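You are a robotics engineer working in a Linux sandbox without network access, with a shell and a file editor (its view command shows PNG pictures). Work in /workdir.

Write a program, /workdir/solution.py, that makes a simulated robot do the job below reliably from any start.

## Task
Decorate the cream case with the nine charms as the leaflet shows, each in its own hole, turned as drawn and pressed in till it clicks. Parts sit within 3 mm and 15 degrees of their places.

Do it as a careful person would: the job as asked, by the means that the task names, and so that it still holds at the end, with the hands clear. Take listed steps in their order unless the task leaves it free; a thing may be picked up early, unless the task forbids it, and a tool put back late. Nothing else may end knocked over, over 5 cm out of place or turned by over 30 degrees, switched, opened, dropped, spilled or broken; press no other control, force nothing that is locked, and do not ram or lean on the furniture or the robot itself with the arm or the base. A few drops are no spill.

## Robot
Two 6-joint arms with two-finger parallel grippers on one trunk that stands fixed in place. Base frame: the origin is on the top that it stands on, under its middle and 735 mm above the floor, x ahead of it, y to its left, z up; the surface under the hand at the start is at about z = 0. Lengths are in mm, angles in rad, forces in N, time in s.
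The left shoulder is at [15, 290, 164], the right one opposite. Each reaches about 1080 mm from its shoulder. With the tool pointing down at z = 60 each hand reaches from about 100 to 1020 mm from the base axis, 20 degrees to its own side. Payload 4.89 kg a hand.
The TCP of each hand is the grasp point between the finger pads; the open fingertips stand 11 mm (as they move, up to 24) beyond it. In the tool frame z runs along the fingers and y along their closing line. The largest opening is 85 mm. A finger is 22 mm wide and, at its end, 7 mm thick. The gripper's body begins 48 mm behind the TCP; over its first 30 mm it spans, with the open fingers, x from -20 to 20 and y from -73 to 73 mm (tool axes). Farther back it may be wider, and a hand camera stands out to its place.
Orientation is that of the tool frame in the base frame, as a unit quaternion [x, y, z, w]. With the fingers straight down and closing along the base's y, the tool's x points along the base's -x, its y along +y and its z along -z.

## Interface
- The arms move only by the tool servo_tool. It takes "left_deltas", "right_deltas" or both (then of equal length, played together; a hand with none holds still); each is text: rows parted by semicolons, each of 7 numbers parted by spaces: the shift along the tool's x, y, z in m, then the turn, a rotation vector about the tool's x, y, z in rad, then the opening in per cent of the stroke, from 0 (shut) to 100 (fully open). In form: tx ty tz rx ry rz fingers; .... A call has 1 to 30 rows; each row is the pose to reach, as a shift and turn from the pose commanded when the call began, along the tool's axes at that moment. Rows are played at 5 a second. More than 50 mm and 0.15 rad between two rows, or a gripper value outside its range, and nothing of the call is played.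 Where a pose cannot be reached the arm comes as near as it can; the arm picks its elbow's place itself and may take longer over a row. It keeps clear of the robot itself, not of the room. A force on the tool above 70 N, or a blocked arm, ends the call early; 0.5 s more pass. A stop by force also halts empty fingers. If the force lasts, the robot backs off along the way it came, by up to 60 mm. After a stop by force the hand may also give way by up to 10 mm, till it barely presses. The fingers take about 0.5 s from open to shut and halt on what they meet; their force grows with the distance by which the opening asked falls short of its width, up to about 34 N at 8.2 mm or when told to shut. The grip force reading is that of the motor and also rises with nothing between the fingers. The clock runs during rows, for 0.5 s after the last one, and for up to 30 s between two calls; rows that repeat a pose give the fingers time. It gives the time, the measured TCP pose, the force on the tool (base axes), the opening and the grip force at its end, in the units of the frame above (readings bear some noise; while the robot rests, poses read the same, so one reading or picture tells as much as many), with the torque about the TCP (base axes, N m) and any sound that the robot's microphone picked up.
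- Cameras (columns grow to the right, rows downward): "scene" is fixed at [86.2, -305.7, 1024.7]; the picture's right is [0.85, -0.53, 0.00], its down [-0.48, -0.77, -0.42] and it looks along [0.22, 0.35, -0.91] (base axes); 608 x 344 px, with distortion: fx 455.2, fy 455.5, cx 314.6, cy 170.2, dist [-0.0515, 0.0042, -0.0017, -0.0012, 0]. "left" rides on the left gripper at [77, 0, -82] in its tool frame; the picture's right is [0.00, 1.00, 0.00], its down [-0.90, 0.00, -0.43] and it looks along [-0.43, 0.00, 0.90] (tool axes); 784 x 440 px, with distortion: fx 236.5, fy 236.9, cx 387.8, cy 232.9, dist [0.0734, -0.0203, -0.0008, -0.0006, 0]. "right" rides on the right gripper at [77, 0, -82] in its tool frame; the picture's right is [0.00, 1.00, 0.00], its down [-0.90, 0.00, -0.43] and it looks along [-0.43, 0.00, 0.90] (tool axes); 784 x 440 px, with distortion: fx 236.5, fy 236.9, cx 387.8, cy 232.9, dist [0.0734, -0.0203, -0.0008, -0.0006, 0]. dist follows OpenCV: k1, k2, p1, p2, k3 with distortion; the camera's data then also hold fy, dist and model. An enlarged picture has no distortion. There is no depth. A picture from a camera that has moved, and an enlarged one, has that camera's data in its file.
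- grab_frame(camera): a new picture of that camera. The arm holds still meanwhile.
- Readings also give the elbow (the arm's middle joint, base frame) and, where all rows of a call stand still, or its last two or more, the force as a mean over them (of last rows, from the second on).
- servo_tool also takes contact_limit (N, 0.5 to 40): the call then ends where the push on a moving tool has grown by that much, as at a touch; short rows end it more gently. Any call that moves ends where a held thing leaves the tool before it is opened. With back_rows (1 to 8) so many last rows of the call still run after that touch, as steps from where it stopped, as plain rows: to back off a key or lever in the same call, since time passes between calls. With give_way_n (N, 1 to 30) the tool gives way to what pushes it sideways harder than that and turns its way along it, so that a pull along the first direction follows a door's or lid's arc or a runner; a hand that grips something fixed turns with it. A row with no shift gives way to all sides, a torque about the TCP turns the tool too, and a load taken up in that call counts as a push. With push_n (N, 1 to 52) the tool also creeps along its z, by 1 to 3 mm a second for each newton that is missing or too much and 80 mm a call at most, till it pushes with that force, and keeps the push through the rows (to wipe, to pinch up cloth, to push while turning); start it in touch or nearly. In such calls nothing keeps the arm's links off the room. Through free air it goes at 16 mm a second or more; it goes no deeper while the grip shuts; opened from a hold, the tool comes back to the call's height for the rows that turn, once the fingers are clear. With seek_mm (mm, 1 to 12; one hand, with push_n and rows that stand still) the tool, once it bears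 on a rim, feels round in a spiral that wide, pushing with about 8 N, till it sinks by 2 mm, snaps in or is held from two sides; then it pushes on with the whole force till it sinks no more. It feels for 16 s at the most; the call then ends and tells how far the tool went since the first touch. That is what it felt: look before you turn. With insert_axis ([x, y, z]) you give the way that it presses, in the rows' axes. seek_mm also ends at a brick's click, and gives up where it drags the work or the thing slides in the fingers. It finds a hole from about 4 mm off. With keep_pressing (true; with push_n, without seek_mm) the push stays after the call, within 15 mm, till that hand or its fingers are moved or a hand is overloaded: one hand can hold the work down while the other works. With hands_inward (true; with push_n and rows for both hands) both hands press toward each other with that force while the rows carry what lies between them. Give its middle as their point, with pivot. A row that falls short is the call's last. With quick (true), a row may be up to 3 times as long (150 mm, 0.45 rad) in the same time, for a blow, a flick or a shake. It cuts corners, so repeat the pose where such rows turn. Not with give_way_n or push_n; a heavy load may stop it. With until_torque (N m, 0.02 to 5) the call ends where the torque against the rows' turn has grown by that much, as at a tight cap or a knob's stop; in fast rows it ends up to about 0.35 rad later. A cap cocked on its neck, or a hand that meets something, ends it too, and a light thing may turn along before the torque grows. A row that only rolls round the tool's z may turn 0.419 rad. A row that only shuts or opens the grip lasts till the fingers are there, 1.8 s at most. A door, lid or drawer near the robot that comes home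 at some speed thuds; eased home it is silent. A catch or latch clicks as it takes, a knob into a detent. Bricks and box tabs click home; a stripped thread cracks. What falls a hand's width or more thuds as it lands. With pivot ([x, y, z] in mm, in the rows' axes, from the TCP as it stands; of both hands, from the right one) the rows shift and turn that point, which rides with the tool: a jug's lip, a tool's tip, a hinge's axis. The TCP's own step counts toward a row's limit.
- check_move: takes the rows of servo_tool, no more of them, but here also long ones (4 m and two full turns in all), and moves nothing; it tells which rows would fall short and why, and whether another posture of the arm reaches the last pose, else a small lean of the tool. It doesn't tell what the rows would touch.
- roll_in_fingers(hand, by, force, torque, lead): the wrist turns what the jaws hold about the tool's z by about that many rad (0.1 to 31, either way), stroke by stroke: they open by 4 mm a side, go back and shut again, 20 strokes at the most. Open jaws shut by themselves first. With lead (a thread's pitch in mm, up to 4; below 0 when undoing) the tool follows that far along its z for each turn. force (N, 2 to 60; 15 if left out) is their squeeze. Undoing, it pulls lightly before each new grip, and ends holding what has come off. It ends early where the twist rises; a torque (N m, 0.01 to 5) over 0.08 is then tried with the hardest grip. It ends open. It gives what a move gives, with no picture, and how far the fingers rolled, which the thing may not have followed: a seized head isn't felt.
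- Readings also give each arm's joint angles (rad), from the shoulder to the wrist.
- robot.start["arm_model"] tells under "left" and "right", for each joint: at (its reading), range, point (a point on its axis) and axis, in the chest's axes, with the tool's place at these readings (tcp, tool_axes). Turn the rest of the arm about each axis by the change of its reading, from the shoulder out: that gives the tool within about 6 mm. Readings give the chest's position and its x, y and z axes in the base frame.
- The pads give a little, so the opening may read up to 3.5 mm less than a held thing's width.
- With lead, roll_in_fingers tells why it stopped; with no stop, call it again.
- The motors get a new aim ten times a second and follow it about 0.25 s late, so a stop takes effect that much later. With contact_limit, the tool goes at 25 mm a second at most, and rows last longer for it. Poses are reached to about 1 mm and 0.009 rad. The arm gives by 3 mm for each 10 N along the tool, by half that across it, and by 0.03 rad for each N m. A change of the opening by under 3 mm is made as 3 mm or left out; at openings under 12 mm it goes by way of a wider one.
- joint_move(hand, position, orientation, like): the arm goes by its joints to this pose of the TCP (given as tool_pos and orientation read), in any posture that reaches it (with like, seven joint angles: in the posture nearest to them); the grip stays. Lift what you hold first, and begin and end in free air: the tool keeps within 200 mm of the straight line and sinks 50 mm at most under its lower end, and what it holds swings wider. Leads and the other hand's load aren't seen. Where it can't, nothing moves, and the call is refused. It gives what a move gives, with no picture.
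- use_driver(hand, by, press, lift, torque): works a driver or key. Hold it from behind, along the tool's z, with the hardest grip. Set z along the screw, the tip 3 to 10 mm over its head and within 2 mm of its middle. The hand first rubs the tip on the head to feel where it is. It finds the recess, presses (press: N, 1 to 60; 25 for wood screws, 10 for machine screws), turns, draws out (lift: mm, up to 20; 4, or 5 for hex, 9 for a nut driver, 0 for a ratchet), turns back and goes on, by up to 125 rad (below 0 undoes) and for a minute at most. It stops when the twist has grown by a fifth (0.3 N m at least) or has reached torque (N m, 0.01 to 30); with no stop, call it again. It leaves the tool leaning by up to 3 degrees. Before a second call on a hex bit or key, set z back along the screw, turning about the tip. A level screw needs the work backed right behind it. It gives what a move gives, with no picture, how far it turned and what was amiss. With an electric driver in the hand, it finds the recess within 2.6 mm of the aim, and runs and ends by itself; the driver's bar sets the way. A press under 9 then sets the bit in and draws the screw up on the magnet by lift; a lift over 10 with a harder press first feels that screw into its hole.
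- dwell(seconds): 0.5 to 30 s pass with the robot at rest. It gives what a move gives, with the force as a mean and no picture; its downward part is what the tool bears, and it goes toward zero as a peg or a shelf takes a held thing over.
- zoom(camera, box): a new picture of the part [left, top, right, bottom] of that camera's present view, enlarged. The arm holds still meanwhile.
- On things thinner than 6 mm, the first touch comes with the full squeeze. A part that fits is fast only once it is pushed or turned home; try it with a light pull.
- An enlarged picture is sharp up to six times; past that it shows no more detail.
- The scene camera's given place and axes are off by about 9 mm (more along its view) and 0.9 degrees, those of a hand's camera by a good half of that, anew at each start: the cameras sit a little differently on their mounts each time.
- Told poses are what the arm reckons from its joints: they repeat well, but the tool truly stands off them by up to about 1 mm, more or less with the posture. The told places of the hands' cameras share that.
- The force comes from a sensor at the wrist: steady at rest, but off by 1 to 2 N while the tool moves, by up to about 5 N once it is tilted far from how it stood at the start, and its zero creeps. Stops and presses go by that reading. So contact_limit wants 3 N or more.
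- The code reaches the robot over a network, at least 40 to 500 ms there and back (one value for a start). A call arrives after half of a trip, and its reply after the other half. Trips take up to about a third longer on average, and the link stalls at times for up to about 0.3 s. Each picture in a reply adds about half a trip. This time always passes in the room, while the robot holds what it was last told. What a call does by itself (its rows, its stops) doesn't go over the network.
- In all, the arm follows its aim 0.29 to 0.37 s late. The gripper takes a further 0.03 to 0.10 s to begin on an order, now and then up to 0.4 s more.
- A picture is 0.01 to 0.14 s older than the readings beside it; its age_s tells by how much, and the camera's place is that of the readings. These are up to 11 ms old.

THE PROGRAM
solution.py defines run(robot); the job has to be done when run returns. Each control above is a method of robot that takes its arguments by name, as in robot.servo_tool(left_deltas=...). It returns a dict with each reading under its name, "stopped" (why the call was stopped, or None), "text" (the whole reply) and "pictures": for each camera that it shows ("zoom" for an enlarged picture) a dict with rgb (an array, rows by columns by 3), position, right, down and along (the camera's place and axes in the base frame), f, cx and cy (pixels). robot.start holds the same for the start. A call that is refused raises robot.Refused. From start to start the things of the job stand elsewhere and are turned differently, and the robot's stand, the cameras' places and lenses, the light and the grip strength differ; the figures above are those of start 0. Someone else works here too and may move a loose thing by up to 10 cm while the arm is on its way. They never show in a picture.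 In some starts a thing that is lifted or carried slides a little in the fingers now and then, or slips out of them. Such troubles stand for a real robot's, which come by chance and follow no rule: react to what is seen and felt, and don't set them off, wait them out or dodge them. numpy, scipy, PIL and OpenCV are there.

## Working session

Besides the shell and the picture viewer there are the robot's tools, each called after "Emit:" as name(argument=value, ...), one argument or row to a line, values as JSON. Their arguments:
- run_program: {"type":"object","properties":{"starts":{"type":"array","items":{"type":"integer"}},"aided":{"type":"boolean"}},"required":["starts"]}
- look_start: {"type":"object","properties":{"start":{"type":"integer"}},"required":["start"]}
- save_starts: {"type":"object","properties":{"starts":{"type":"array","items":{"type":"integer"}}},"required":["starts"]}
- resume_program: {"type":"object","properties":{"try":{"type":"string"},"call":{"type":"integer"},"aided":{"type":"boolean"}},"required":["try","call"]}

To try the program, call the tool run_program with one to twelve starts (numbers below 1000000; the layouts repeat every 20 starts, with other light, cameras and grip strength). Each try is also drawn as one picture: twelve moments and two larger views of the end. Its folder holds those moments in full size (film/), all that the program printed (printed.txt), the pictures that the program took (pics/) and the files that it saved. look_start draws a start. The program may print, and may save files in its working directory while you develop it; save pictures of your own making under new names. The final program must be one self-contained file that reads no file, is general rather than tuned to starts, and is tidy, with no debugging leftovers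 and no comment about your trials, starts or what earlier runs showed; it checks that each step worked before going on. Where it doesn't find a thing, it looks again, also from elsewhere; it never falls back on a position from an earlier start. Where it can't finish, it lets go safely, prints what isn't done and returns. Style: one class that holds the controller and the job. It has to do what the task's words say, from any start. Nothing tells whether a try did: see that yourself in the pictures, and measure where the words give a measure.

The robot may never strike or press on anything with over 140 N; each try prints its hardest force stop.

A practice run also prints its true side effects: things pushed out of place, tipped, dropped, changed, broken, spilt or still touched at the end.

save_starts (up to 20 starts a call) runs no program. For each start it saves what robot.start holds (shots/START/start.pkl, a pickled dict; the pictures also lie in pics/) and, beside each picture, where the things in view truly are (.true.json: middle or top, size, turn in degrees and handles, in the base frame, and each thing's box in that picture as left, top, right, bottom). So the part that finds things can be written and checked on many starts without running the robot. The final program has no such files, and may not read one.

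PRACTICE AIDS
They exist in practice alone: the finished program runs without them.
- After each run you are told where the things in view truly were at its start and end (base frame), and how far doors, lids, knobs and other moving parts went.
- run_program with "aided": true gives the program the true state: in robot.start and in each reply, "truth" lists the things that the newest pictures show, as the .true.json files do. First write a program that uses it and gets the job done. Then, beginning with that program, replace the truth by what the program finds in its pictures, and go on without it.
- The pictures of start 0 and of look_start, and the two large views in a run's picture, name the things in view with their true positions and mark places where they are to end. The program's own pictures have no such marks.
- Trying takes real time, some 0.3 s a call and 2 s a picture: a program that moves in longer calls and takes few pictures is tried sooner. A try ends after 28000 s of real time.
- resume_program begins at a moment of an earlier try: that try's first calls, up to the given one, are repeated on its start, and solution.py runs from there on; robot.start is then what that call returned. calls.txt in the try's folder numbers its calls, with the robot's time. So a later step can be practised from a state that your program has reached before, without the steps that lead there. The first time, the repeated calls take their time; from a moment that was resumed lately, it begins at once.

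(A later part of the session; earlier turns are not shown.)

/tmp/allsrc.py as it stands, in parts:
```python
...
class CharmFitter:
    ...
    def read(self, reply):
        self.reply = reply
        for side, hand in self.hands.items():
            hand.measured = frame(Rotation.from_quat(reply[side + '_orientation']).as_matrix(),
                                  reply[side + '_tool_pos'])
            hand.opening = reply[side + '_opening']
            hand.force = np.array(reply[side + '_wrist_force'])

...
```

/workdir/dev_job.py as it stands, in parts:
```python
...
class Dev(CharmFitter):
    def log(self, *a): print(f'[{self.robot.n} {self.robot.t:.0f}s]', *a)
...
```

```bash
cd /workdir; cat src/p1_shape.py src/p5_plan.py
```

```text
def sphere(count):
    """Directions spread evenly, from straight up to straight down."""
    z = 1 - (2 * np.arange(count) + 1) / count
    around = np.arange(count) * np.pi * (3 - 5 ** 0.5)
    return np.c_[np.sqrt(1 - z * z) * np.cos(around), np.sqrt(1 - z * z) * np.sin(around), z]


def facing(direction):
    """Axes with z along each direction."""
    side = np.cross(UP, direction) + [1e-9, 0, 0]
    return turn(unit(side) * np.arccos(np.clip(direction[..., 2:], -1, 1)))


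def charm_outline(kind):
    """The corners of a head's outline, anticlockwise, with the peg at the origin."""
    def polar(radii):
        angles = np.arange(len(radii)) * 2 * np.pi / len(radii)
        return np.c_[-np.sin(angles), np.cos(angles)] * np.array(radii)[:, None]

    t = np.arange(72) * np.pi / 36
    x, y = {
        'heart': lambda: 0.559 * np.c_[-16 * np.sin(t) ** 3,
                                      13 * np.cos(t) - 5 * np.cos(2 * t) - 2 * np.cos(3 * t) - np.cos(4 * t)],
        'star': lambda: polar([9.63, 5.21] * 5),
        'flower': lambda: polar(6.42 + 2.63 * np.abs(np.cos(3 * t))),
        'clover': lambda: polar(4.96 + 4.27 * np.abs(np.sin(2 * t)) ** 0.6),
        'raindrop': lambda: 9.39 * np.c_[-np.sin(t) * np.sin(t / 2), np.cos(t)],
        'diamond': lambda: polar([10.15, 7.42] * 2),
        'arrow': lambda: 4.44 * np.array([[0, 2], [-2, 0], [-1, 0], [-1, -2], [1, -2], [1, 0], [2, 0]]),
        'sun': lambda: polar([9.0, 7.52] * 12),
        'hexagon': lambda: polar([8.81] * 6)}[kind]().T
    cross = x * np.roll(y, -1) - y * np.roll(x, -1)
    return np.c_[x, y - ((y + np.roll(y, -1)) * cross).sum() / (3 * cross.sum()) - PEG_OFFSET.get(kind, 0)]


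def outline_distance(shape, points):
    """Signed distance of points in a charm's frame from its outline, seen along the peg."""
    cells = np.clip(points[..., :2] * 10 + 160.5, 0, 320).astype(int)
    beyond = np.maximum(np.abs(points[..., :2]).max(-1) - 16, 0)
    return shape.field[cells[..., 0], cells[..., 1]] + beyond


def visible_edges(shape, eyes, count=110):
    """For each direction of sight: points on the head's visible edges, the tangents there,
    the length that each stands for and whether it lies on the silhouette."""
    corners = shape.outline
    sides = np.roll(corners, -1, 0) - corners
    reached = np.r_[0, np.cumsum(np.linalg.norm(sides, axis=1))]
    along = (np.arange(54) + 0.5) * reached[-1] / 54
    side = np.searchsorted(reached, along) - 1
    sides = np.c_[unit(sides), np.zeros(len(sides))]
    rim = np.c_[corners[side], np.zeros(54)] + sides[side] * (along - reached[side])[:, None]
    posts = grid([1.2, 3.1, 4.9, 6.8], np.arange(len(corners)))
    corner = posts[:, 1].astype(int)
    points = np.vstack([rim, rim + HEAD * UP, np.c_[corners[corner], posts[:, 0]]])
    tangents = np.vstack([sides[side], sides[side], np.tile(UP, (len(posts), 1))])
    walls = eyes @ np.cross(sides, UP).T > 0
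    grazed = walls != np.roll(walls, 1, 1)
    sharp = (np.sum(sides * np.roll(sides, 1, 0), 1) < 0.8) & walls
    shown = np.hstack([(eyes[:, 2:] < 0) | walls[:, side], (eyes[:, 2:] > 0) | walls[:, side],
                       (grazed | sharp)[:, corner]])
    normals = np.cross(tangents, eyes[:, None])
    length = np.linalg.norm(normals, axis=-1) * np.r_[np.full(108, reached[-1] / 54), np.full(len(posts), 2.0)]
    keep = np.argsort(-(shown * length), axis=1)[:, :count]
    points, tangents = points[keep], tangents[keep]
    normals, length = unit(np.take_along_axis(normals, keep[..., None], 1)), np.take_along_axis(shown * length, keep, 1)

    def pierces(starts, nearest):
        rise = np.where(np.abs(eyes[:, 2:]) < 1e-3, 1e-3, eyes[:, 2:])
        ends = np.sort(np.stack([-starts[..., 2] / rise, (HEAD - starts[..., 2]) / rise]), 0)
        first, last = np.maximum(ends[0], nearest), np.minimum(ends[1], 20)
        depth = np.min([outline_distance(shape, starts + (first + share * (last - first))[..., None] * eyes[:, None])
                        for share in np.linspace(0, 1, 12)], 0)
        return (last > first) & (depth < -0.12)

    length = length * ~pierces(points, 0.5)
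    ahead, behind = pierces(points + 0.7 * normals, -20), pierces(points - 0.7 * normals, -20)
    return points, np.where((ahead & ~behind)[..., None], -tangents, tangents), length, ~(ahead & behind)


def charm_shape(kind):
    shape = SimpleNamespace(kind=kind, outline=charm_outline(kind), symmetry=SYMMETRY[kind])
    inside = np.zeros((1281, 1281), np.uint8)
    cv2.fillPoly(inside, [np.round(shape.outline[:, ::-1] * 40 + 640).astype(np.int32)], 1)
    shape.field = (cv2.distanceTransform(1 - inside, cv2.DIST_L2, 5)
                   - cv2.distanceTransform(inside, cv2.DIST_L2, 5))[::4, ::4] / 40
    hull = np.float32(shape.outline[ConvexHull(shape.outline).vertices])
    shape.hull = cv2.approxPolyDP(hull, 0.06, True)[:, 0].astype(float)
    eyes = sphere(1000)
    shape.eyes, shape.edges = cKDTree(eyes), visible_edges(shape, eyes)
    ring = carry(frame(spin(np.arange(12) * np.pi / 6)), [1, 0, 0])
    shape.peg = np.vstack([ring * PEG_TIP_RADIUS - PEG * UP, ring * PEG_RADIUS - (PEG - PEG_CHAMFER) * UP])
    rim = along_outline(shape.hull, 2.5)
    shape.points = np.vstack([rim, rim + MIDDLE, rim + HEAD * UP, shape.peg])
    shape.grasps = np.concatenate([*rim_grasps(shape), face_grasps(shape)]).view(np.recarray)
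    shape.grasps.way = np.cumsum(np.r_[0, angle_between(shape.grasps.tool[1:], shape.grasps.tool[:-1]) > 0.01])
    return shape


def along_outline(corners, step):
    """The corners of a polygon and points between them, at height 0."""
    points = np.vstack([np.linspace(a, b, int(np.linalg.norm(b - a) / step) + 1, endpoint=False)
                        for a, b in zip(corners, np.roll(corners, -1, 0))])
    return np.c_[points, np.zeros(len(points))]


def grasp_table(tools, widths, merits):
    """Grasps: the tool's pose in the charm's frame, the opening, how good it is, and a number
    shared by those that differ only by a shift."""
    table = np.recarray(len(tools), [('tool', float, (4, 4)), ('width', float), ('merit', float), ('way', int)])
    table.tool, table.width, table.merit, table.way = tools, widths, merits, np.arange(len(tools))
    return table


def rim_grasps(shape):
    """Grasps across the head, for each closing direction, with the fingers at any slant to the peg."""
    rim = along_outline(shape.outline, 0.3)
    sides = np.roll(shape.hull, -1, 0) - shape.hull
    flats = np.arctan2(sides[:, 1], sides[:, 0])[np.linalg.norm(sides, axis=1) > 4]
    yaws = []
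    for yaw in (*flats, *np.radians(np.arange(0, 180, 10))):
        if all(abs(np.sin(yaw - other)) > 0.08 for other in yaws):
            yaws.append(yaw)
    slant, aside, depth = grid(np.radians(np.arange(-180, 180, 10)), [0, 3, -3, 5.5, -5.5, 7.5, -7.5, 9, -9],
                               [-0.5, 0.5, 1.5, 2.5, 4, 5.5, 7.5]).T
    for yaw in (*yaws, *np.add(yaws, np.pi)):
        axes = pointing_down(yaw)
        across, along, _ = (rim @ axes).T
        width = np.ptp(along)
        touches = across[along > along.max() - 0.15], across[along < along.min() + 0.15]
        low, high = max(touch.min() for touch in touches), min(touch.max() for touch in touches)
        middle = (low + high) / 2
        lines = [touch[touch * sign >= min((touch * sign).max(), middle * sign + 1.5)] * sign
                 for touch in touches for sign in (1, -1)]
        lines = np.array([line.min() for line in lines]) * [1, -1, 1, -1] - middle
        nearby = [np.ptp(rim @ pointing_down(yaw + change)[:, 1]) for change in (0.12, -0.12)]
        insecure = 10 * max(low - high, 0) / width + 1.6 * (min(nearby) < width - 0.03)
        R = pointing_down(np.full(len(slant), yaw), slant)
        contact = np.c_[aside, np.zeros(len(R)), TIP - depth]
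        on_pad = (grid(lines, [0], np.linspace(-3.75, 3.75, 16)) @ axes.T) @ R + contact[:, None]
        covered = (np.abs(on_pad[..., 0]) < PAD_HALF - 1) & (on_pad[..., 2] < TIP)
        covered = covered.reshape(len(R), 4, 16).sum(2).min(1) / 2
        slanted = on_pad[..., 2].reshape(len(R), 4, 16).mean(2).max(1)
        centre = axes @ [middle, (along.max() + along.min()) / 2, 0] + MIDDLE
        merit = 0.8 * np.minimum(covered, 5.5) + 0.4 * np.minimum(TIP - slanted, 1.5) - insecure - 0.06 * np.abs(aside)
        yield grasp_table(frame(R, centre - (R @ contact[..., None])[..., 0]), width, merit)[covered >= 2.5]


def face_grasps(shape):
    """Grasps on the two faces of the head, short of the peg, for a charm that lies on its side."""
    side, yaw, aside, short = grid([1, -1], np.radians(np.arange(0, 360, 15)), [0, 4, -4, 7, -7], [3.8, 4.6, 5.6]).T
    R = spin(yaw) @ turn(side[:, None] * [np.pi / 2, 0, 0])
    tools = frame(R, MIDDLE - (R @ np.c_[aside, np.zeros(len(R)), TIP + short][..., None])[..., 0])
    cells = grid(*[np.arange(-11, 11.1, 0.5)] * 2, [0])
    x, _, z = np.moveaxis(carry(inverse(tools), cells[outline_distance(shape, cells) < 0]), -1, 0)
    area = ((np.abs(x) < PAD_HALF - 1) & (z < TIP - 0.7)).sum(1) / 4
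    merit = np.minimum(0.8 * np.sqrt(area), 4) + np.minimum(short - 3.8, 0.8) - 0.06 * np.abs(aside)
    return grasp_table(tools, HEAD, merit)[area > 8]


def likeness(kind, colours):
    """How much each pixel has the colour of a charm: about 1 on it and 0 on a grey ground."""
    if kind == 'arrow':
        return np.clip(4.9 - colours[..., 0] - 0.6 * np.linalg.norm(colours[..., 1:], axis=-1), -0.3, 1.3)
    hue = opponent(np.array(COLOURS[kind], float))[1:]
    hue /= hue @ hue
    along = colours[..., 1] * hue[0] + colours[..., 2] * hue[1]
    return np.clip(along - np.abs(colours[..., 2] * hue[0] - colours[..., 1] * hue[1]), -0.2, 1.2)


def blob_strength(kind, colours, seen):
    """How much each 2 mm cell of the bench looks like the middle of this charm."""
    if kind == 'arrow':
        look = np.clip(5.2 - colours[..., 0] - 1.2 * np.linalg.norm(colours[..., 1:], axis=-1), -1, 2)
    else:
        own = complex(*opponent(np.array(COLOURS[kind], float))[1:])
        ratio = (colours[..., 1] + 1j * colours[..., 2]) / own
        least = 0.45 if kind == 'sun' else 0.2
        look = (np.exp(-(np.angle(ratio) / 0.3) ** 2) * np.clip((np.abs(ratio) - least) / 0.45, 0, 1)
                * np.clip(3.2 - 1.5 * np.abs(ratio), 0, 1))
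    look, weight = [cv2.GaussianBlur(np.float32(image), (0, 0), 1.6) for image in (look * seen, seen)]
    look /= weight + 0.01
    ring = [np.roll(np.where(weight > 0.3, look, 1), (round(8 * np.cos(a)), round(8 * np.sin(a))), (0, 1))
            for a in np.arange(8) * np.pi / 4]
    return np.maximum(look - np.sort(ring, 0)[5], 0)


def close_up(view, kind, point):
    """A view resampled as if the camera had looked straight at a point."""
    eye = view.pose[:3, 3]
    near = SimpleNamespace(pose=frame(facing(unit(point - eye)), eye), view=view,
                           focal=CLOSE_SCALE * np.linalg.norm(point - eye))
    half = CLOSE_HALF / CLOSE_SCALE
    near.rgb, _, near.covered = rectify(view, frame(near.pose[:3, :3], point), half, half, 1 / CLOSE_SCALE)
    near.colours = opponent(near.rgb)
    near.likeness, near.mirrors = likeness(kind, near.colours).astype(np.float32), kind == 'arrow'
    near.coarse = edge_maps(near, 0.27)
    return near


def close_pixels(near, points):
    local = (points - near.pose[:3, 3]) @ near.pose[:3, :3]
    return near.focal * local[..., :2] / local[..., 2:] + CLOSE_HALF


def close_values(near, image, points):
    i, j = np.moveaxis(np.clip(close_pixels(near, points) + 0.5, 0, 2 * CLOSE_HALF).astype(int), -1, 0)
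    return image[i, j]


def edge_maps(near, blur):
    """Edge strength by kind (inner edge, silhouette), direction of the normal and pixel."""
    gj, gi = slopes(np.dstack([near.colours * np.float32([1, 0.8, 0.6]), near.likeness]), blur * CLOSE_SCALE)
    ii, ij, jj = [(a * b)[..., :3].sum(-1) for a, b in ((gi, gi), (gi, gj), (gj, gj))]
    usable = cv2.erode(near.covered.astype(np.uint8), np.ones((7, 7)), borderValue=0)
    faint = 0.03 / (blur * CLOSE_SCALE)
    maps = np.zeros((2, 24) + ii.shape, np.float32)
    for k in range(12):
        c, s = float(np.cos(k * np.pi / 12)), float(np.sin(k * np.pi / 12))
        across = np.maximum(ii * c * c + 2 * ij * c * s + jj * s * s, 0)
        along = np.sqrt(np.maximum(ii + jj - across, 0))
        edge = np.maximum(np.sqrt(across) - along, 0) * usable
        rise = (gi[..., 3] * c + gj[..., 3] * s) * usable
        maps[0, k] = maps[0, k + 12] = 0.6 * edge / (edge + faint)
        for index, fall in ((k, -rise), (k + 12, rise)):
            fall = np.clip(fall, -edge, 2 * edge)
            signed = np.maximum(1.5 * edge + 0.5 * fall if near.mirrors else 0.3 * edge + fall, 0)
            maps[1, index] = signed / (signed + 2.5 * faint)
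    return maps


def align(shape, poses, nears, maps, reach, hidden=None, prior=None):
    """One Gauss-Newton step that draws the edges of each pose onto those of the pictures.
    Gives the new poses, the edge length that the old ones explain, and its share of the silhouette."""
    offsets = np.linspace(-2, 2, 13) * reach
    falloff = np.exp(-0.5 * (offsets / reach) ** 2).astype(np.float32)
    R, middles = poses[:, :3, :3], carry(poses, MIDDLE)
    normal, gradient = np.zeros((len(poses), 6, 6)), np.zeros((len(poses), 6))
    score, matched, total = np.zeros((3, len(poses)))
    for near, strength in zip(nears, maps):
        eye = near.pose[:3, 3]
        entry = shape.eyes.query(unit(np.einsum('nji,nj->ni', R, eye - middles)))[1]
        points, tangents, length, outer = [column[entry] for column in shape.edges]
        points = points @ np.swapaxes(R, 1, 2) + poses[:, None, :3, 3]
        normals = unit(np.cross(tangents @ np.swapaxes(R, 1, 2), eye - points))
        if hidden is not None:
            length = length * ~hidden(near.view, points + 0.5 * normals)
        pixels = close_pixels(near, points)
        across = close_pixels(near, points + normals) - pixels
        direction = np.round(np.arctan2(across[..., 1], across[..., 0]) * 12 / np.pi).astype(int) % 24
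        i, j = [np.clip(pixels[..., k, None] + across[..., k, None] * offsets + 0.5, 0, 2 * CLOSE_HALF).astype(int)
                for k in (0, 1)]
        size = strength.shape[-1]
        response = strength.ravel()[((outer * 24 + direction)[..., None] * size + i) * size + j] * falloff
        peak = response.max(-1)
        share = np.maximum(response - 0.7 * peak[..., None], 0) + 1e-9
        shift = share @ offsets / share.sum(-1)
        J = np.concatenate([normals, np.cross(points - middles[:, None], normals)], -1)
        weighted = np.swapaxes(J * (length * peak ** 2)[..., None], 1, 2)
        normal += weighted @ J
        gradient += (weighted @ shift[..., None])[..., 0]
        score += (length * (peak - np.where(outer, 0.3, 0.13))).sum(1)
        matched += (length * outer * np.minimum(peak / 0.5, 1)).sum(1)
        total += (length * outer).sum(1)
    if prior is not None:
        expected, stiffness = prior
        error = np.hstack([carry(expected, MIDDLE) - middles, rotation_vector(expected[:3, :3] @ np.swapaxes(R, 1, 2))])
        normal, gradient = normal + stiffness, gradient + error @ stiffness
        score -= 3 * np.sum(error @ stiffness * error, 1)
    step = 1.3 * np.linalg.solve(normal + np.diag([0.2, 0.2, 0.2, 3, 3, 3]), gradient[..., None])[..., 0]
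    R = turn(step[:, 3:]) @ R
    return frame(R, middles + step[:, :3] - R @ MIDDLE), score, matched / (total + 1e-6)


def best_distinct(shape, poses, scores, count, apart):
    """The best poses that differ from one another by more than the head's symmetry."""
    order = np.argsort(-scores)
    ring = spin(np.arange(shape.symmetry) * 2 * np.pi / shape.symmetry)
    twins = np.concatenate([ring, ring @ FLIP[:3, :3]])
    middles, kept = carry(poses, MIDDLE), []
    while len(order) and len(kept) < count:
        kept.append(order[0])
        angles = angle_between(poses[order, None], poses[order[0], :3, :3] @ twins).min(1)
        order = order[9 * angles + np.linalg.norm(middles[order] - middles[order[0]], axis=1) > apart]
    return poses[kept]


def coarse_poses(shape, nears, point):
    """The likeliest of all ways in which a head can lie within 9 mm of a point."""
    count = max(4, int(np.ceil(24 / shape.symmetry)))
    spins = spin(np.arange(count) * 2 * np.pi / shape.symmetry / count)
    R = (facing(np.vstack([UP, sphere(220)[:110]]))[:, None] @ spins).reshape(-1, 3, 3)
    tables = []
    for near in nears:
        cells = near.coarse[..., 4:-5, 4:-5].reshape(2, 24, 43, CLOSE_SCALE, 43, CLOSE_SCALE).max((3, 5))
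        cells = cells - np.float32([0.2, 0.38])[:, None, None, None]
        windows = sliding_window_view(cells, (19, 19), (2, 3)).reshape(-1, 19 * 19)
        local = np.swapaxes(R, 1, 2) @ near.pose[:3, :3]
        entry = shape.eyes.query(-local[..., 2])[1]
        points, tangents, length, outer = [column[entry] for column in shape.edges]
        i, j, _ = np.moveaxis(np.clip(np.round((points - MIDDLE) @ local) + 12, 0, 24).astype(int), -1, 0)
        ti, tj, _ = np.moveaxis(tangents @ local, -1, 0)
        index = ((outer * 24 + np.round(np.arctan2(ti, -tj) * 12 / np.pi).astype(int) % 24) * 25 + i) * 25 + j
        rows = np.arange(len(R) + 1) * length.shape[1]
        tables.append(sparse.csr_matrix((np.float32(length).ravel(), index.ravel(), rows),
                                        (len(R), len(windows))) @ windows)
    best = np.argsort(-sum(table.max(1) for table in tables))[:500]
    places = grid(*[np.arange(-9, 10)] * 3)
    places = places[np.linalg.norm(places, axis=1) < 9.4]
    total = sum(table[best][:, (np.round(places @ near.pose[:3, :2]).astype(int) + 9) @ [19, 1]]
                for table, near in zip(tables, nears))
    poses = frame(R[best], point + places[total.argmax(1)] - R[best] @ MIDDLE)
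    return poses[np.argsort(-total.max(1))[:190]]


def fit_charm(shape, poses, nears, hidden=None, prior=None):
    """Refine many guesses down to the pose that explains the pictures best: pose, score, share."""
    maps = [near.coarse for near in nears]
    for reaches, count in (((1.1, 0.9, 0.8, 0.7, 0.6), 40), ((0.6, 0.5, 0.4, 0.4, 0.3), 8)):
        for reach in reaches:
            poses, scores, _ = align(shape, poses, nears, maps, reach, hidden, prior)
        poses = best_distinct(shape, poses, scores, count, 0.6)
    maps = [edge_maps(near, 0.14) for near in nears]
    for reach in (0.35, 0.3, 0.25, 0.25, 0.2, 0.2, 0.2, 0.2):
        poses, scores, shares = align(shape, poses, nears, maps, reach, hidden, prior)
    best = scores.argmax()
    return poses[best], scores[best], shares[best]


def peg_evidence(shape, pose, nears, hidden):
    """How well the pictures show the peg's outline wherever this pose would have it in sight."""
    evidence = 0.0
    for near in nears:
        eye = unit(carry(inverse(pose), near.pose[:3, 3]))
        side = unit(np.cross(eye, UP) + [1e-9, 0, 0])
        angles = np.r_[np.zeros(4), np.full(4, np.pi), (np.arange(16) + 0.5) * np.pi / 8][:, None]
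        normals = np.cos(angles) * side + np.sin(angles) * np.cross(side, eye)
        radial = unit(normals * [1, 1, 0])
        depth = np.r_[np.tile(np.linspace(0.8, PEG - PEG_CHAMFER, 4), 2), np.zeros(8), np.full(8, PEG - PEG_CHAMFER)]
        points, tips = PEG_RADIUS * radial - depth[:, None] * UP, PEG_TIP_RADIUS * radial - PEG * UP
        points = np.where(np.sum((tips - points) * normals, 1, keepdims=True) > 0, tips, points)
        rays = points[:, None] + np.arange(1, 18)[:, None] * eye
        shown = ~((outline_distance(shape, rays) < 0.4) & (rays[..., 2] > -0.05) & (rays[..., 2] < HEAD)).any(1)
        points, normals = carry(pose, points), normals @ pose[:3, :3].T
        i, j = (normals @ near.pose[:3, :2]).T
        maps = near.coarse[0, np.round(np.arctan2(j, i) * 12 / np.pi).astype(int) % 24]
        response = [close_values(near, strength, point + np.arange(-3, 4)[:, None] * 0.13 * normal).max()
                    for strength, point, normal in zip(maps, points, normals)]
        evidence += (np.array(response) - 0.22) @ (shown & ~hidden(near.view, points))
    return evidence


def nearest_twin(shape, pose, other):
    """Of the poses that are alike by the head's symmetry, the one turned least from another."""
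    twins = pose @ frame(spin(np.arange(shape.symmetry) * 2 * np.pi / shape.symmetry))
    return twins[angle_between(twins, other).argmin()]

    # ---------------------------------------------------------------- planning

    def seats(self, hand, charm):
        """The poses, alike by the head's symmetry, in which a charm sits in its hole as drawn."""
        turns = charm.turn - np.pi / 2 + np.arange(charm.shape.symmetry) * 2 * np.pi / charm.shape.symmetry
        return hand.board @ frame(spin(turns), CASE_HOLES[charm.hole])

    def other_charms(self, hand, charm):
        """Points on all charms but one; a ball stands for one whose pose is not known."""
        clouds = [np.zeros((0, 3))]
        for each in self.charms.values():
            if each is not charm and each.pose is not None:
                clouds.append(carry(each.pose, each.shape.points))
            elif each is not charm and each.spots:
                clouds.append(each.spots[0] + 13 * sphere(90))
        return carry(hand.board, np.vstack(clouds))

    def clearance(self, hand, charm, tools, widths, gap):
        """How near the gripper comes to the bench and other charms while its fingers move by a gap."""
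        others = self.other_charms(hand, charm)
        others = others[cKDTree(tools[:, :3, 3] + TIP * tools[:, :3, 2]).query(others)[0] < 45]
        pad, body, spread = pad_points(0, 2.8), body_points(2 * gap), body_points(2) - body_points(0)
        outward = np.sign(pad[:, 1:2] + np.repeat([[1e-6], [-1e-6]], len(pad) // 2, 0)) * [0, 1, 0]
        pad = pad * [1, 1 + gap / PAD_THICK, 1]
        results = []
        for part in np.array_split(np.arange(len(tools)), len(tools) // 1000 + 1):
            T, inner = tools[part], widths[part, None, None] / 2
            distance = np.minimum(self.bench_distance(hand, carry(T, pad + inner * outward)).min(1),
                                  self.bench_distance(hand, carry(T, body + inner * spread)).min(1) - BODY_MARGIN)
            local = carry(inverse(T), others)
            local[..., 1] = np.abs(local[..., 1]) - inner[..., 0] - gap / 2
            for middle, half in (([0, PAD_THICK / 2, TIP - 30], [PAD_HALF, (PAD_THICK + gap) / 2, 30]),
                                 ([0, 10, TIP - 36], [7.5, 3.5 + gap / 2, 30])):
                distance = np.minimum(distance, box_distance(local, np.array(middle), half).min(1, initial=9))
            results.append(distance)
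        return np.concatenate(results)

    def hole_options(self, hand, charm, grasps, least):
        """Rows of merit, grasp and seat for putting a charm straight into its hole."""
        lowest = carry(grasps.tool, grid([-PAD_HALF, PAD_HALF], [0], [TIP]))[..., 2].min(1)
        slant = np.arccos(np.clip(-grasps.tool[:, 2, 2], -1, 1))
        merit = grasps.merit - 6 * slant ** 2
        usable = np.flatnonzero((slant < 0.9) & (lowest > least))
        seats = self.seats(hand, charm)
        usable = usable[np.argsort(-merit[usable])[:6000 // len(seats)]]
        if not len(usable):
            return np.zeros((0, 3))
        grasp, seat = grid(usable, np.arange(len(seats))).astype(int).T
        tools = seats[seat] @ grasps.tool[grasp]
        room = self.clearance(hand, charm, tools, grasps.width[grasp], RELEASE_GAP)
        effort = angle_between(tools, hand.commanded)
        merit = merit[grasp] + 2 * np.minimum(room, 2) - 0.1 * effort + 2 * self.holds(hand) * (effort < 0.35)
        return np.c_[merit, grasp, seat][room > least]

    def stand_options(self, charm, grasps):
        """Rows of merit, grasp and lean of the tool for laying a charm on a stand, nearer to face up."""
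        options = []
        for lean, axes in enumerate(lay_down_axes()):
            up = grasps.tool[:, :3, :3] @ axes[2]
            tilt = np.degrees(np.arccos(np.clip(up[:, 2], -1, 1)))
            height = np.sum(up * grasps.tool[:, :3, 3], 1) - (up @ charm.shape.points.T).min(1)
            room = height + lowest_reach(axes, grasps.width + 2 * LAY_GAP)
            gain = np.select([tilt < 53, tilt < 105], [-2 - tilt / 30, -12 - np.abs(tilt - 85) / 15], -26)
            merit = (grasps.merit + gain + 0.6 * np.minimum(room - 2, 0) - 2 * np.arccos(-axes[2, 2]) ** 2
                     - 2 * charm.layings)
            options.append(np.c_[merit, np.arange(len(grasps)), np.full(len(grasps), lean)][room > -5])
        return np.vstack(options)

    def free_spots(self, hand, charm):
        spots = carry(hand.board, STAND_SPOTS)
        return spots[cKDTree(self.other_charms(hand, charm)).query(spots)[0] > 30]

    def stand_pose(self, hand, charm, grasp, axes):
        """A tool pose in reach that lays the held charm on a free part of a stand, or None."""
        spots = self.free_spots(hand, charm)
        spot, yaw = grid(np.arange(len(spots)), np.arange(12) * np.pi / 6).T
        tools = frame(spin(yaw) @ axes)
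        points = carry(tools @ inverse(grasp.tool), charm.shape.points)
        lowest = np.minimum(points[..., 2].min(1), lowest_reach(axes, grasp.width + 2 * LAY_GAP) - 1.5)
        tools[:, :3, 3] = spots[spot.astype(int)] - np.c_[points[..., :2].mean(1), lowest]
        usable = self.clearance(hand, charm, tools, np.full(len(tools), grasp.width), LAY_GAP) > 1
        margin = np.minimum(self.arm_margin(hand, tools, TRAVEL_OPENING), 40)
        q = self.joints(hand, tools)[0]
        merit = (margin / 20 + 2 * np.sin(q[:, 4]) - 0.3 * np.abs(q[:, 5]) - np.abs(q[:, 2] - 1.8)
                 + hand.sign * tools[:, 1, 3] / 100 + self.chance.uniform(0, 0.3 * charm.tries, len(tools)))
        usable &= margin > 5
        return tools[np.where(usable, merit, -np.inf).argmax()] if usable.any() else None

    def placings(self, hand, charm, grasps, least):
        """Ways to put a charm down from these grasps, the best first: grasp, tool pose, into its hole."""
        if not len(grasps):
            return
        into_hole, onto_stand = self.hole_options(hand, charm, grasps, least), self.stand_options(charm, grasps)
        options, seats, tried = np.vstack([into_hole, onto_stand]), self.seats(hand, charm), set()
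        for row in np.argsort(-options[:, 0]):
            grasp, final, choice = grasps[int(options[row, 1])], row < len(into_hole), int(options[row, 2])
            if (grasp.way, final, choice) in tried:
                continue
            tried.add((grasp.way, final, choice))
            tool = seats[choice] @ grasp.tool if final else self.stand_pose(hand, charm, grasp, lay_down_axes()[choice])
            if tool is not None and self.arm_margin(hand, np.array([tool, shifted(tool, 25 * UP)]), 24).min() > 0:
                yield grasp, tool, final
            if len(tried) > 150:
                return

    def pickings(self, hand, charm, gap, least):
        """The grasps with which a hand can take a charm as it lies, rated also for that."""
        grasps, pose = charm.shape.grasps, hand.board @ charm.pose
        grasps = grasps[grasps.tool[:, :3, 2] @ pose[2, :3] < -0.48]
        tools = pose @ grasps.tool
        _, first, way = np.unique(grasps.way, return_index=True, return_inverse=True)
        margin = np.minimum(self.arm_margin(hand, tools[first], 24),
                            self.arm_margin(hand, tools[first] @ frame(p=-APPROACH * UP), 24))[way]
        lowest = carry(tools, grid([-PAD_HALF, PAD_HALF], [-14, 14], [TIP]))
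        usable = (margin > 0) & (self.bench_distance(hand, lowest).min(1) > -1)
        grasps, tools, margin = grasps[usable], tools[usable], margin[usable]
        if len(grasps):
            room = self.clearance(hand, charm, tools, grasps.width, gap)
            grasps.merit += (2 * np.minimum(room, 2) + 0.15 * np.minimum(room, 5) + 0.04 * np.minimum(margin, 25)
                             - 1.2 * np.arccos(np.clip(-tools[:, 2, 2], -1, 1)) ** 2
                             + self.chance.uniform(0, 0.25 * charm.tries, len(first))[way[usable]])
            grasps = grasps[room > least]
        return grasps
```

```bash
cd /workdir; cat src/p2_control.py src/p4_find.py
```

```text
class CharmFitter:
    """The controller of both arms and the job that it does."""

    def __init__(self, robot):
        self.robot = robot
        self.hands = {side: self.new_hand(side) for side in SIDES}
        self.read(robot.start)
        for hand in self.hands.values():
            hand.commanded, hand.asked = hand.measured, min(hand.opening, STROKE)
        self.leaflet = None
        self.chance = np.random.default_rng(0)
        self.charms = {kind: SimpleNamespace(kind=kind, shape=charm_shape(kind), spots=[], pose=None, hole=None,
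                                             turn=0.0, tries=0, layings=0, clicked=False, done=False, trouble='')
                       for kind in COLOURS}

    # ---------------------------------------------------------------- arms

    def new_hand(self, side):
        model = self.robot.start['arm_model'][side]
        chest = np.array(self.robot.start['chest position'])
        moving = [i for i, (low, high) in enumerate(model['range']) if high > low]
        picture = self.robot.start['pictures'][side]
        return SimpleNamespace(
            side=side, sign=SIDES[side], home=np.array(model['at'])[moving],
            limits=np.array(model['range'])[moving], points=np.array(model['point'])[moving] + chest,
            axes=unit(np.array(model['axis'])[moving]),
            tool=frame(Rotation.from_matrix(np.array(model['tool_axes']).T).as_matrix(),
                       model['tcp'] + chest),
            lens=picture, mount=MOUNT, board=None, parked=False, legs=[], views=[])

    def read(self, reply):
        self.reply = reply
        for side, hand in self.hands.items():
            hand.measured = frame(Rotation.from_quat(reply[side + '_orientation']).as_matrix(),
                                  reply[side + '_tool_pos'])
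            hand.opening = reply[side + '_opening']
            hand.force = np.array(reply[side + '_wrist_force'])

    def other(self, hand):
        return self.hands['left' if hand.side == 'right' else 'right']

    def forward(self, hand, q):
        """Joint points, joint axes and tool poses for rows of joint angles."""
        T = frame(p=np.zeros((len(q), 3)))
        points, axes = [], []
        for point, axis, angle in zip(hand.points, hand.axes, (q - hand.home).T):
            points.append(carry(T, point))
            axes.append(T[:, :3, :3] @ axis)
            R = turn(angle[:, None] * axis)
            T = T @ frame(R, point - R @ point)
        return np.stack(points, 1), np.stack(axes, 1), T @ hand.tool

    def joints(self, hand, poses):
        """Joint angles for tool poses, in the arm's present posture, and which of them hold."""
        def bearing(p):
            d = p - hand.points[0]
            offset = (hand.points[-1] - hand.points[0]) @ hand.axes[1]
            reach = np.maximum(np.hypot(d[..., 0], d[..., 1]), abs(offset))
            return np.arctan2(d[..., 1], d[..., 0]) - np.arcsin(offset / reach)

        to_wrist = carry(inverse(hand.tool), hand.points[-2]) * UP
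        q = np.tile(hand.home, (len(poses), 1))
        swing = bearing(carry(poses, to_wrist)) - bearing(carry(hand.tool, to_wrist))
        q[:, 0] += swing * hand.axes[0, 2]
        for _ in range(18):
            points, axes, tools = self.forward(hand, q)
            twist = rotation_vector(poses[:, :3, :3] @ np.swapaxes(tools[:, :3, :3], 1, 2))
            error = np.hstack([poses[:, :3, 3] - tools[:, :3, 3], 300 * twist])
            if np.abs(error).max() < 0.02:
                break
            J = np.concatenate([np.cross(axes, tools[:, None, :3, 3] - points), 300 * axes], 2)
            step = np.linalg.solve(J @ np.swapaxes(J, 1, 2) + 20 * np.eye(6), J @ error[..., None])[..., 0]
            q += step / np.maximum(1, np.abs(step[:, :5]).max(1, keepdims=True) / 0.5)
        q[:, 5] = (q[:, 5] + np.pi) % (2 * np.pi) - np.pi
        slack = np.minimum(q - hand.limits[:, 0], hand.limits[:, 1] - q).min(1)
        ahead = np.cross(axes[:, 1], UP)
        ahead *= np.sign(np.cross(hand.axes[1], UP) @ (hand.points[-2] - hand.points[0]))
        good = ((np.abs(error).max(1) < 0.5) & (slack > 0.05) & (np.sin(q[:, 4]) > 0.3)
                & (q[:, 2] > 0.3) & (q[:, 2] < 2.74) & (np.sum((points[:, 4] - points[:, 0]) * ahead, 1) > 60))
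        return q, good

    # ---------------------------------------------------------------- room

    def bench_distance(self, hand, points):
        """Distance from the table and from all that is fixed on the board."""
        distance = points[..., 2]
        if hand.board is not None:
            x, y, z = np.moveaxis((points - hand.board[:3, 3]) @ hand.board[:3, :3], -1, 0)
            distance = z
            for mx, my, hx, hy, top in BLOCKS:
                dx, dy, dz = np.abs(x - mx) - hx, np.abs(y - my) - hy, z - top
                outside = np.sqrt(np.maximum(dx, 0) ** 2 + np.maximum(dy, 0) ** 2 + np.maximum(dz, 0) ** 2)
                distance = np.minimum(distance, outside + np.minimum(np.maximum(np.maximum(dx, dy), dz), 0))
        return distance

    def room_distance(self, hand, points):
        """Distance from the leaflet and from the bounds of the working space."""
        distance = np.full(points.shape[:-1], np.inf)
        if hand.board is not None:
            local = points - hand.board[:3, 3]
            distance = np.minimum(WALL_AHEAD - local[..., 0], WALL_RIGHT + local[..., 1])
        if self.leaflet is not None:
            x, y, z = np.moveaxis((points - self.leaflet[:3, 3]) @ self.leaflet[:3, :3], -1, 0)
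            face = z * np.sin(LEAFLET_LEAN) - x * np.cos(LEAFLET_LEAN)
            distance = np.minimum(distance, np.max(
                [face, np.abs(y) - LEAFLET_HALF, z - LEAFLET_TOP, x - LEAFLET_DEPTH], 0))
        return distance

    def arm_margin(self, hand, poses, opening):
        """Room to spare round the links and the gripper at each tool pose; far below 0 out of reach."""
        q, good = self.joints(hand, poses)
        points = self.forward(hand, q)[0]
        wrist = points[:, 5] - 100 * poses[:, :3, 2]
        links = np.stack([points[:, 2], (points[:, 2] + points[:, 3]) / 2, (points[:, 2] + 3 * points[:, 3]) / 4,
                          points[:, 3], (points[:, 3] + points[:, 4]) / 2, points[:, 4], wrist], 1)
        gripper = carry(poses, np.vstack([body_points(opening), pad_points(opening, 22)]))
        margins = [self.room_distance(hand, links) - 72, self.bench_distance(hand, links) - 72,
                   self.room_distance(hand, gripper) - 7,
                   np.linalg.norm(gripper - points[:, 1:2], axis=-1) - 84,
                   np.linalg.norm((gripper - hand.points[0])[..., :2], axis=-1) - 98,
                   np.linalg.norm(links - SHOULDER * [1, -hand.sign, 1], axis=-1) - 190]
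        for middle, half in POST:
            margins += [box_distance(gripper, middle, half) - 6, box_distance(links, middle, half) - 25]
        return np.where(good, np.hstack(margins).min(1), -999)

    def route(self, hand, start, goal, opening, via=(), height=TRAVEL_HEIGHT):
        """Rows that rise from one pose, cross above the bench and sink to another, or None."""
        outline = np.vstack([body_points(opening), pad_points(opening, 22), [[0, 0, TIP + 9]]])

        def raised(poses):
            lowest = carry(poses, outline)[..., 2].min(-1)
            return shifted(poses, np.maximum(0, height - lowest)[..., None] * UP)

        stops = np.array([raised(start), *via, raised(goal)])
        q = self.joints(hand, stops)[0]
        crossing = [stops[:1]]
        for a, b, qa, qb in zip(stops, stops[1:], q, q[1:]):
            share = np.linspace(0, 1, 25)[1:, None]
            axes = self.forward(hand, qa + share * (qb - qa))[2][:, :3, :3]
            axes[-1] = b[:3, :3]
            crossing.append(raised(frame(axes, a[:3, 3] + share * (b[:3, 3] - a[:3, 3]))))
        crossing = np.concatenate(crossing)
        pace = np.maximum(np.linalg.norm(np.diff(crossing[:, :3, 3], axis=0), axis=1) / 44,
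                          angle_between(crossing[1:], crossing[:-1]) / 0.135)
        progress = np.r_[0, np.cumsum(pace + 1e-6)]
        places = np.interp(np.linspace(0, progress[-1], int(progress[-1]) + 2), progress, np.arange(len(crossing)))
        index = np.minimum(places.astype(int), len(crossing) - 2)
        crossing = self.blend(crossing[index], crossing[index + 1], places - index)
        rows = self.line(start, [*crossing, goal])
        margin = self.arm_margin(hand, np.array([start, *rows]), opening)
        free = margin[1:] > np.clip(margin[0] - 2, -25, 0)
        smooth = np.abs(np.diff(self.joints(hand, rows)[0], axis=0)).max(initial=0) < 1
        return rows if smooth and free[min(2, len(rows) - 1):].all() and margin[-1] > 0 else None

    @staticmethod
    def blend(a, b, share):
        share = np.asarray(share)[..., None]
        twist = rotation_vector(np.swapaxes(a[..., :3, :3], -1, -2) @ b[..., :3, :3])
        return frame(a[..., :3, :3] @ turn(twist * share), a[..., :3, 3] + share * (b[..., :3, 3] - a[..., :3, 3]))

    def line(self, start, stops, step=46.0):
        """Rows along straight lines through the stops."""
        rows = []
        for stop in stops:
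            count = max(np.linalg.norm(stop[:3, 3] - start[:3, 3]) / step, angle_between(start, stop) / 0.142)
            if count > 0.002:
                count = int(np.ceil(count))
                rows.extend(self.blend(start, stop, np.arange(1, count + 1) / count))
                start = stop
        return np.array(rows or [start])

    def routes(self, hand, start, goal, opening):
        """Routes between two poses that are clear of the room, the shortest first."""
        middle = np.array([330.0, 0, 0]) if hand.board is None else hand.board[:3, 3] * [1, 1, 0]
        halfway = self.joints(hand, np.array([start, goal]))[0].mean(0, keepdims=True)
        axes = self.forward(hand, halfway)[2][0, :3, :3]
        upright = pointing_down(np.arctan2(-axes[0, 1], axes[1, 1]))
        hub = middle + [0, 60 * hand.sign, 130]
        near = [shifted(T, 90 * unit((hub - T[:3, 3]) * [1, 0.4, 0]) + [0, 0, 60]) for T in (start, goal)]
        for via, height in (((), TRAVEL_HEIGHT), (near[1:], TRAVEL_HEIGHT), (near[:1], TRAVEL_HEIGHT),
                            (near, TRAVEL_HEIGHT), ([frame(upright, hub)], TRAVEL_HEIGHT),
                            ([near[0], frame(upright, hub), near[1]], 100), ((), 180), ((), 290)):
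            rows = self.route(hand, start, goal, opening, via, height)
            if rows is not None:
                yield rows

    # ---------------------------------------------------------------- moves

    @staticmethod
    def row_text(hand, rows, opening):
        deltas = inverse(hand.commanded) @ rows
        turns = rotation_vector(deltas[:, :3, :3])
        for last, this in zip(turns, turns[1:]):
            this += 2 * np.pi * unit(this) * np.round((last - this) @ unit(this) / (2 * np.pi))
        numbers = np.c_[deltas[:, :3, 3] / 1000, turns, np.full(len(rows), np.clip(100 * opening / STROKE, 0, 100))]
        return {hand.side + '_deltas': '; '.join(' '.join(f'{v:.6f}' for v in row) for row in numbers)}

    def in_reach(self, hand, rows, opening):
        """Whether the robot expects to play these rows without meeting itself."""
        rows = rows[np.unique(np.linspace(0, len(rows) - 1, 30).round().astype(int))]
        try:
            reply = self.robot.check_move(**self.row_text(hand, rows, opening))
        except self.robot.Refused:
            return False
        return 'every row is in reach' in reply['text']

    def play(self, hand, rows, opening=None, pressing=False, **options):
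        """Play rows; tells whether the hand got to the last one."""
        hand.asked = hand.asked if opening is None else opening
        hand.parked = False
        self.heard = ''
        for first in range(0, len(rows), 20):
            part = np.array(rows[first:first + 20])
            reply = self.robot.servo_tool(**self.row_text(hand, part, hand.asked), **options)
            self.read(reply)
            self.heard += ' '.join(line for line in reply['text'].splitlines() if line.startswith('heard'))
            hand.commanded = part[-1]
            missed = 0 if pressing else max(np.linalg.norm((hand.measured - part[-1])[:3, 3]),
                                            100 * angle_between(hand.measured, part[-1]))
            if reply['stopped'] or missed > 1.4:
                hand.commanded = hand.measured
            if reply['stopped'] or missed > 3:
                return False
        return True

    def slide(self, hand, pose, step=46.0, **options):
        return self.play(hand, self.line(hand.commanded, [pose], step), **options)

    def grip(self, hand, opening):
        self.play(hand, [hand.commanded] * 2, opening)

    def travel(self, hand, goal, opening=None):
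        """Go to a pose over a clear route; tells whether the hand is there."""
        start, width = hand.commanded, max(hand.opening, opening or 0)
        for rows in self.routes(hand, start, goal, width):
            if self.in_reach(hand, rows, width):
                arrived = self.play(hand, [*rows, goal], opening)
                reached = np.linalg.norm((rows - hand.measured)[:, :3, 3], axis=1).argmin()
                hand.legs.append([start, *rows[:reached + 1]])
                return arrived
        return False

    def park(self, hand):
        """Take a hand out of the other's way; where it finds no route, it first goes back as it came."""
        middle = -50 * hand.sign if hand.board is None else hand.board[1, 3]
        places = [frame(pointing_down(), [x, middle + y * hand.sign, z]) for x, y, z in PARKING_PLACES]
        legs = hand.legs[-8:]
        while not hand.parked and not any(self.travel(hand, place) for place in places):
            if not legs:
                raise Trouble(f'the {hand.side} hand finds no way out of the working space')
            self.play(hand, self.line(hand.commanded, legs.pop()[::-1]))
        hand.parked, hand.legs = True, []

    # ---------------------------------------------------------------- cameras

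    def as_view(self, hand, picture):
        return SimpleNamespace(
            rgb=picture['rgb'].astype(np.float32), tool=hand.measured,
            pose=hand.measured @ hand.mount, fx=picture['f'], fy=picture.get('fy', picture['f']),
            cx=picture['cx'], cy=picture['cy'], dist=picture.get('dist'), opening=hand.opening)

    def picture(self, hand):
        return self.as_view(hand, self.robot.grab_frame(camera=hand.side)['pictures'][hand.side])

    def zoom(self, hand, point, radius):
        """An enlarged picture that shows a ball of this radius about a point."""
        whole = self.as_view(hand, hand.lens)
        size = np.array(whole.rgb.shape[1::-1], float)
        depth = carry(inverse(whole.pose), point)[2]
        half = size * np.clip(whole.fx * radius / depth / size[1], 1 / 12, 1 / 2.2)
        middle = np.clip(project(whole, point), half, size - half)
        box = [int(v) for v in (*(middle - half), *(middle + half))]
        return self.as_view(hand, self.robot.zoom(camera=hand.side, box=box)['pictures']['zoom'])

    @staticmethod
    def behind_gripper(view, points, margin=0.0):
        """Whether the camera's own gripper hides each point."""
        to_tool = inverse(view.tool)
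        eye, points = carry(to_tool, view.pose[:3, 3]), (points - view.tool[:3, 3]) @ view.tool[:3, :3]
        y, tip = view.opening / 2, TIP - 13 * (view.opening / STROKE) ** 2.5
        hidden = box_hides(eye, points, np.array([0, 0, -75]), np.array([20, 75, 30]) + margin)
        for side in (1, -1):
            for middle, half in (([0, y + 3.7, tip - PAD_LENGTH / 2], [PAD_HALF, 3.7, PAD_LENGTH / 2]),
                                 ([0, y + 10, tip - 22], [7.5, 3.5, 16]), ([0, y + 15, tip - 55], [16, 22, 22])):
                hidden |= box_hides(eye, points, np.array(middle) * [1, side, 1], np.array(half) + margin)
        return hidden

    @staticmethod
    def behind_bench(hand, eye, points, margin=0.0):
        hidden = np.any([box_hides(eye, points, middle, half + 6) for middle, half in POST], 0)
        eye = carry(inverse(hand.board), eye)
        points = (points - hand.board[:3, 3]) @ hand.board[:3, :3]
        for x, y, hx, hy, top in BLOCKS:
            hidden |= box_hides(eye, points, np.array([x, y, 0]), np.array([hx, hy, top]) + margin)
        return hidden

    # ---------------------------------------------------------------- finding charms

    def survey(self, hand):
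        """Picture a hand's side of the bench from above, from other places each time."""
        self.park(self.other(hand))
        spread, hand.views = 1.0 if hand.views else 0.0, []
        for x, y in SURVEY_PLACES:
            dx, dy, dz, yaw = spread * self.chance.uniform(-1, 1, 4) * [35, 35, 25, 0.5]
            place = carry(hand.board, [x + dx, y * hand.sign + dy, 230 + dz])
            if self.travel(hand, frame(pointing_down(yaw, 0.3), place), STROKE):
                hand.views.append(self.picture(hand))

    def list_spots(self):
        """Note for each loose charm where the surveys suggest that it lies, the likeliest place first."""
        xs, ys = np.arange(-290, 300, 2.0), np.arange(-470, 471, 2.0)
        cells = grid(xs, ys, [7]).reshape(len(xs), len(ys), 3)
        for x, y, hx, hy, top in BLOCKS:
            cells[(np.abs(cells[..., 0] - x) < hx) & (np.abs(cells[..., 1] - y) < hy), 2] = top + 7
        loose = [charm for charm in self.charms.values() if not charm.done]
        totals, count = np.zeros((len(loose), len(xs), len(ys))), 0
        for hand in self.hands.values():
            points = carry(hand.board, cells)
            free = np.hypot(points[..., 0] - ARM_FOOT[0], np.abs(points[..., 1]) - ARM_FOOT[1]) > ARM_FOOT[2]
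            for view in hand.views:
                eye, pixels = view.pose[:3, 3], project(view, points)
                seen = free & in_picture(view, pixels, 4) & (unit(eye - points)[..., 2] > 0.6)
                near = points[seen]
                seen[seen] = ~(self.behind_gripper(view, near, 7) | self.behind_bench(hand, eye, near)) & np.all(
                    [self.room_distance(hand, near + share * (eye - near)) > 2 for share in (0, 0.1, 0.2, 0.4)], 0)
                colours = opponent(sample(view.rgb, pixels))
                colours[..., 1:] -= np.median(colours[seen], 0)[1:]
                count = count + seen
                for charm, total in zip(loose, totals):
                    total += cv2.dilate(blob_strength(charm.kind, colours, seen), np.ones((3, 3))) * seen
        for charm in self.charms.values():
            if charm.done:
                totals[:, np.linalg.norm(cells - CASE_HOLES[charm.hole], axis=-1) < 14] = 0
        for charm, total in zip(loose, totals):
            strength = cv2.GaussianBlur(total / (count + 0.4), (0, 0), 1.2)
            peaks = (strength == cv2.dilate(strength, np.ones((17, 17)))) & (strength > 0.08)
            charm.spots, charm.pose = list(cells[peaks][np.argsort(-strength[peaks])[:5]]), None

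    def hands_for(self, spot):
        """The hand on the side of a spot on the board, then the other if it has room to work there."""
        near, far = sorted(self.hands.values(), key=lambda hand: -hand.sign * carry(hand.board, spot)[1])
        x, y, _ = carry(far.board, spot)
        return [near, far] if np.hypot(x - 120, abs(y) - 300) > 230 else [near]

    def hider(self, hand):
        return lambda view, points: (self.behind_gripper(view, points, 0.3)
                                     | self.behind_bench(hand, view.pose[:3, 3], points, -0.5))

    def examine(self, charm, spot):
        """Fit a charm's pose to close pictures of a spot; tells whether it is surely there."""
        shape = charm.shape
        for hand in self.hands_for(spot):
            self.park(self.other(hand))
            point, hidden, views = carry(hand.board, spot), self.hider(hand), []
            for _ in self.view_points(hand, point.copy(), 5):
                views.append(self.zoom(hand, point, 24))
                if len(views) < 3:
                    continue
                for _ in range(2):
                    nears = [close_up(view, charm.kind, point) for view in views]
                    pose, _, share = fit_charm(shape, coarse_poses(shape, nears, point), nears, hidden)
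                    if np.linalg.norm(carry(pose, MIDDLE) - point) < 7:
                        break
                    point = carry(pose, MIDDLE)
                core = carry(pose, MIDDLE) + 3 * sphere(30)
                if share < 0.4 or max(np.median(close_values(near, near.likeness, core)) for near in nears) < 0.13:
                    return False
                peg = peg_evidence(shape, pose, nears, hidden) - peg_evidence(shape, pose @ FLIP, nears, hidden)
                if share > (0.72 if len(views) < 5 else 0.68) and abs(peg) > 2.5:
                    charm.pose = inverse(hand.board) @ (pose if peg > 0 else pose @ FLIP)
                    charm.spots = [carry(charm.pose, MIDDLE)]
                    return True
        return False

    def locate(self, charm):
        """Find how a charm lies: where it is thought to be, else after looking round again."""
        charm.pose = None
        for attempt in range(5):
            if attempt:
                for hand in sorted(self.hands.values(), key=lambda each: each.parked):
                    self.survey(hand)
                self.list_spots()
            if any(self.examine(charm, spot) for spot in charm.spots[:attempt + 1]):
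                break
        else:
            raise Trouble('it is not to be seen')
        for each in self.charms.values():
            while each.pose is None and each.spots and np.linalg.norm(each.spots[0] - charm.spots[0]) < 42:
                if np.linalg.norm(each.spots[0] - charm.spots[0]) < 7 or not self.examine(each, each.spots[0]):
                    del each.spots[0]

    def glance(self, hand, charm, expected):
        """Fit a charm to one new picture, near the pose that is expected; None if it is not there."""
        middle = carry(expected, MIDDLE)
        near = close_up(self.zoom(hand, middle, 22), charm.kind, middle)
        i, j, pitch, yaw = grid([0, -3, 3], [0, -3, 3], *[[0, -0.25, 0.25, -0.5, 0.5]] * 2).T
        R = turn(pitch[:, None] * hand.measured[:3, 1]) @ expected[:3, :3] @ spin(yaw)
        guesses = frame(R, middle + np.c_[i, j] @ near.pose[:3, :2].T - R @ MIDDLE)
        axes = block_diag(np.eye(3), expected[:3, :3])
        stiffness = axes @ FIRMNESS @ axes.T
        pose, score, share = fit_charm(charm.shape, guesses, [near], self.hider(hand), (expected, stiffness))
        if self.holds(hand):
            turned = fit_charm(charm.shape, guesses, [near], self.hider(hand), (expected, stiffness / 10))
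            if turned[1] > score + 5:
                pose, score, share = turned
        return nearest_twin(charm.shape, pose, expected) if share > 0.55 else None
```

```bash
cd /workdir; cat > t42.py <<'E'
# outcome of lay-downs: planned tilt -> next seen tilt
import sys,re,glob,collections
S=collections.defaultdict(list)
for f in sorted(sum([glob.glob(a) for a in sys.argv[1:]],[])):
    try: L=open(f+'/log.txt').read().splitlines()
    except: continue
    pend={}; kind=None; ap=None
    for l in L:
        s=re.sub(r'^\[.*?\] +','',l)
        if s.startswith('ATTEMPT'): kind=s.split()[1]; ap=None
        elif s.startswith('approach'): w=s.split(); ap=(w[2],'face' if w[6]=='8.0' else 'rim')
        elif s.startswith('lay') and ap and ap[0]!='HOLE': pend[kind]=ap
        elif s.startswith('examine') and 'True' in s:
            k=s.split()[1]
            if k in pend:
                a=pend.pop(k); t=int(re.search(r'tilt (\d+)',s).group(1)); S[(k,a[1],'up' if int(a[0][2:])<60 else 'side')].append(f'{a[0][2:]}>{t}')
for k in sorted(S): print(*k, ' '.join(S[k]))
E
python t42.py 'runs/01[5-9]*' 'runs/02*'
```

```text
arrow rim side 100>90
arrow rim up 50>27 50>31
clover face up 50>29 50>30 50>29 50>30 50>31
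clover rim side 100>92 90>87 100>90 100>87 100>89
diamond face up 50>93 50>92 50>88 50>89 50>91 50>90 50>39 50>91 50>92 50>89 50>89 50>90 50>89 50>90 50>86 50>94 50>89 50>90 50>41 50>91 50>93 50>89 50>92 50>89 50>89 50>90 50>91 50>92 50>40
diamond rim up 30>38
flower face up 50>28 50>28
flower rim side 100>91
flower rim up 30>29 30>28 20>29
heart face up 50>43 50>29 50>43
heart rim up 50>30
hexagon face up 50>31
hexagon rim up 20>33 50>31
raindrop face up 50>90 50>38
raindrop rim up 50>37 50>33 50>37 50>37
star face up 50>30
star rim side 100>90 90>90
star rim up 50>29 40>28 30>30
sun face up 50>27 50>27 50>25 50>24
sun rim side 100>90 100>90 100>90 100>90
```

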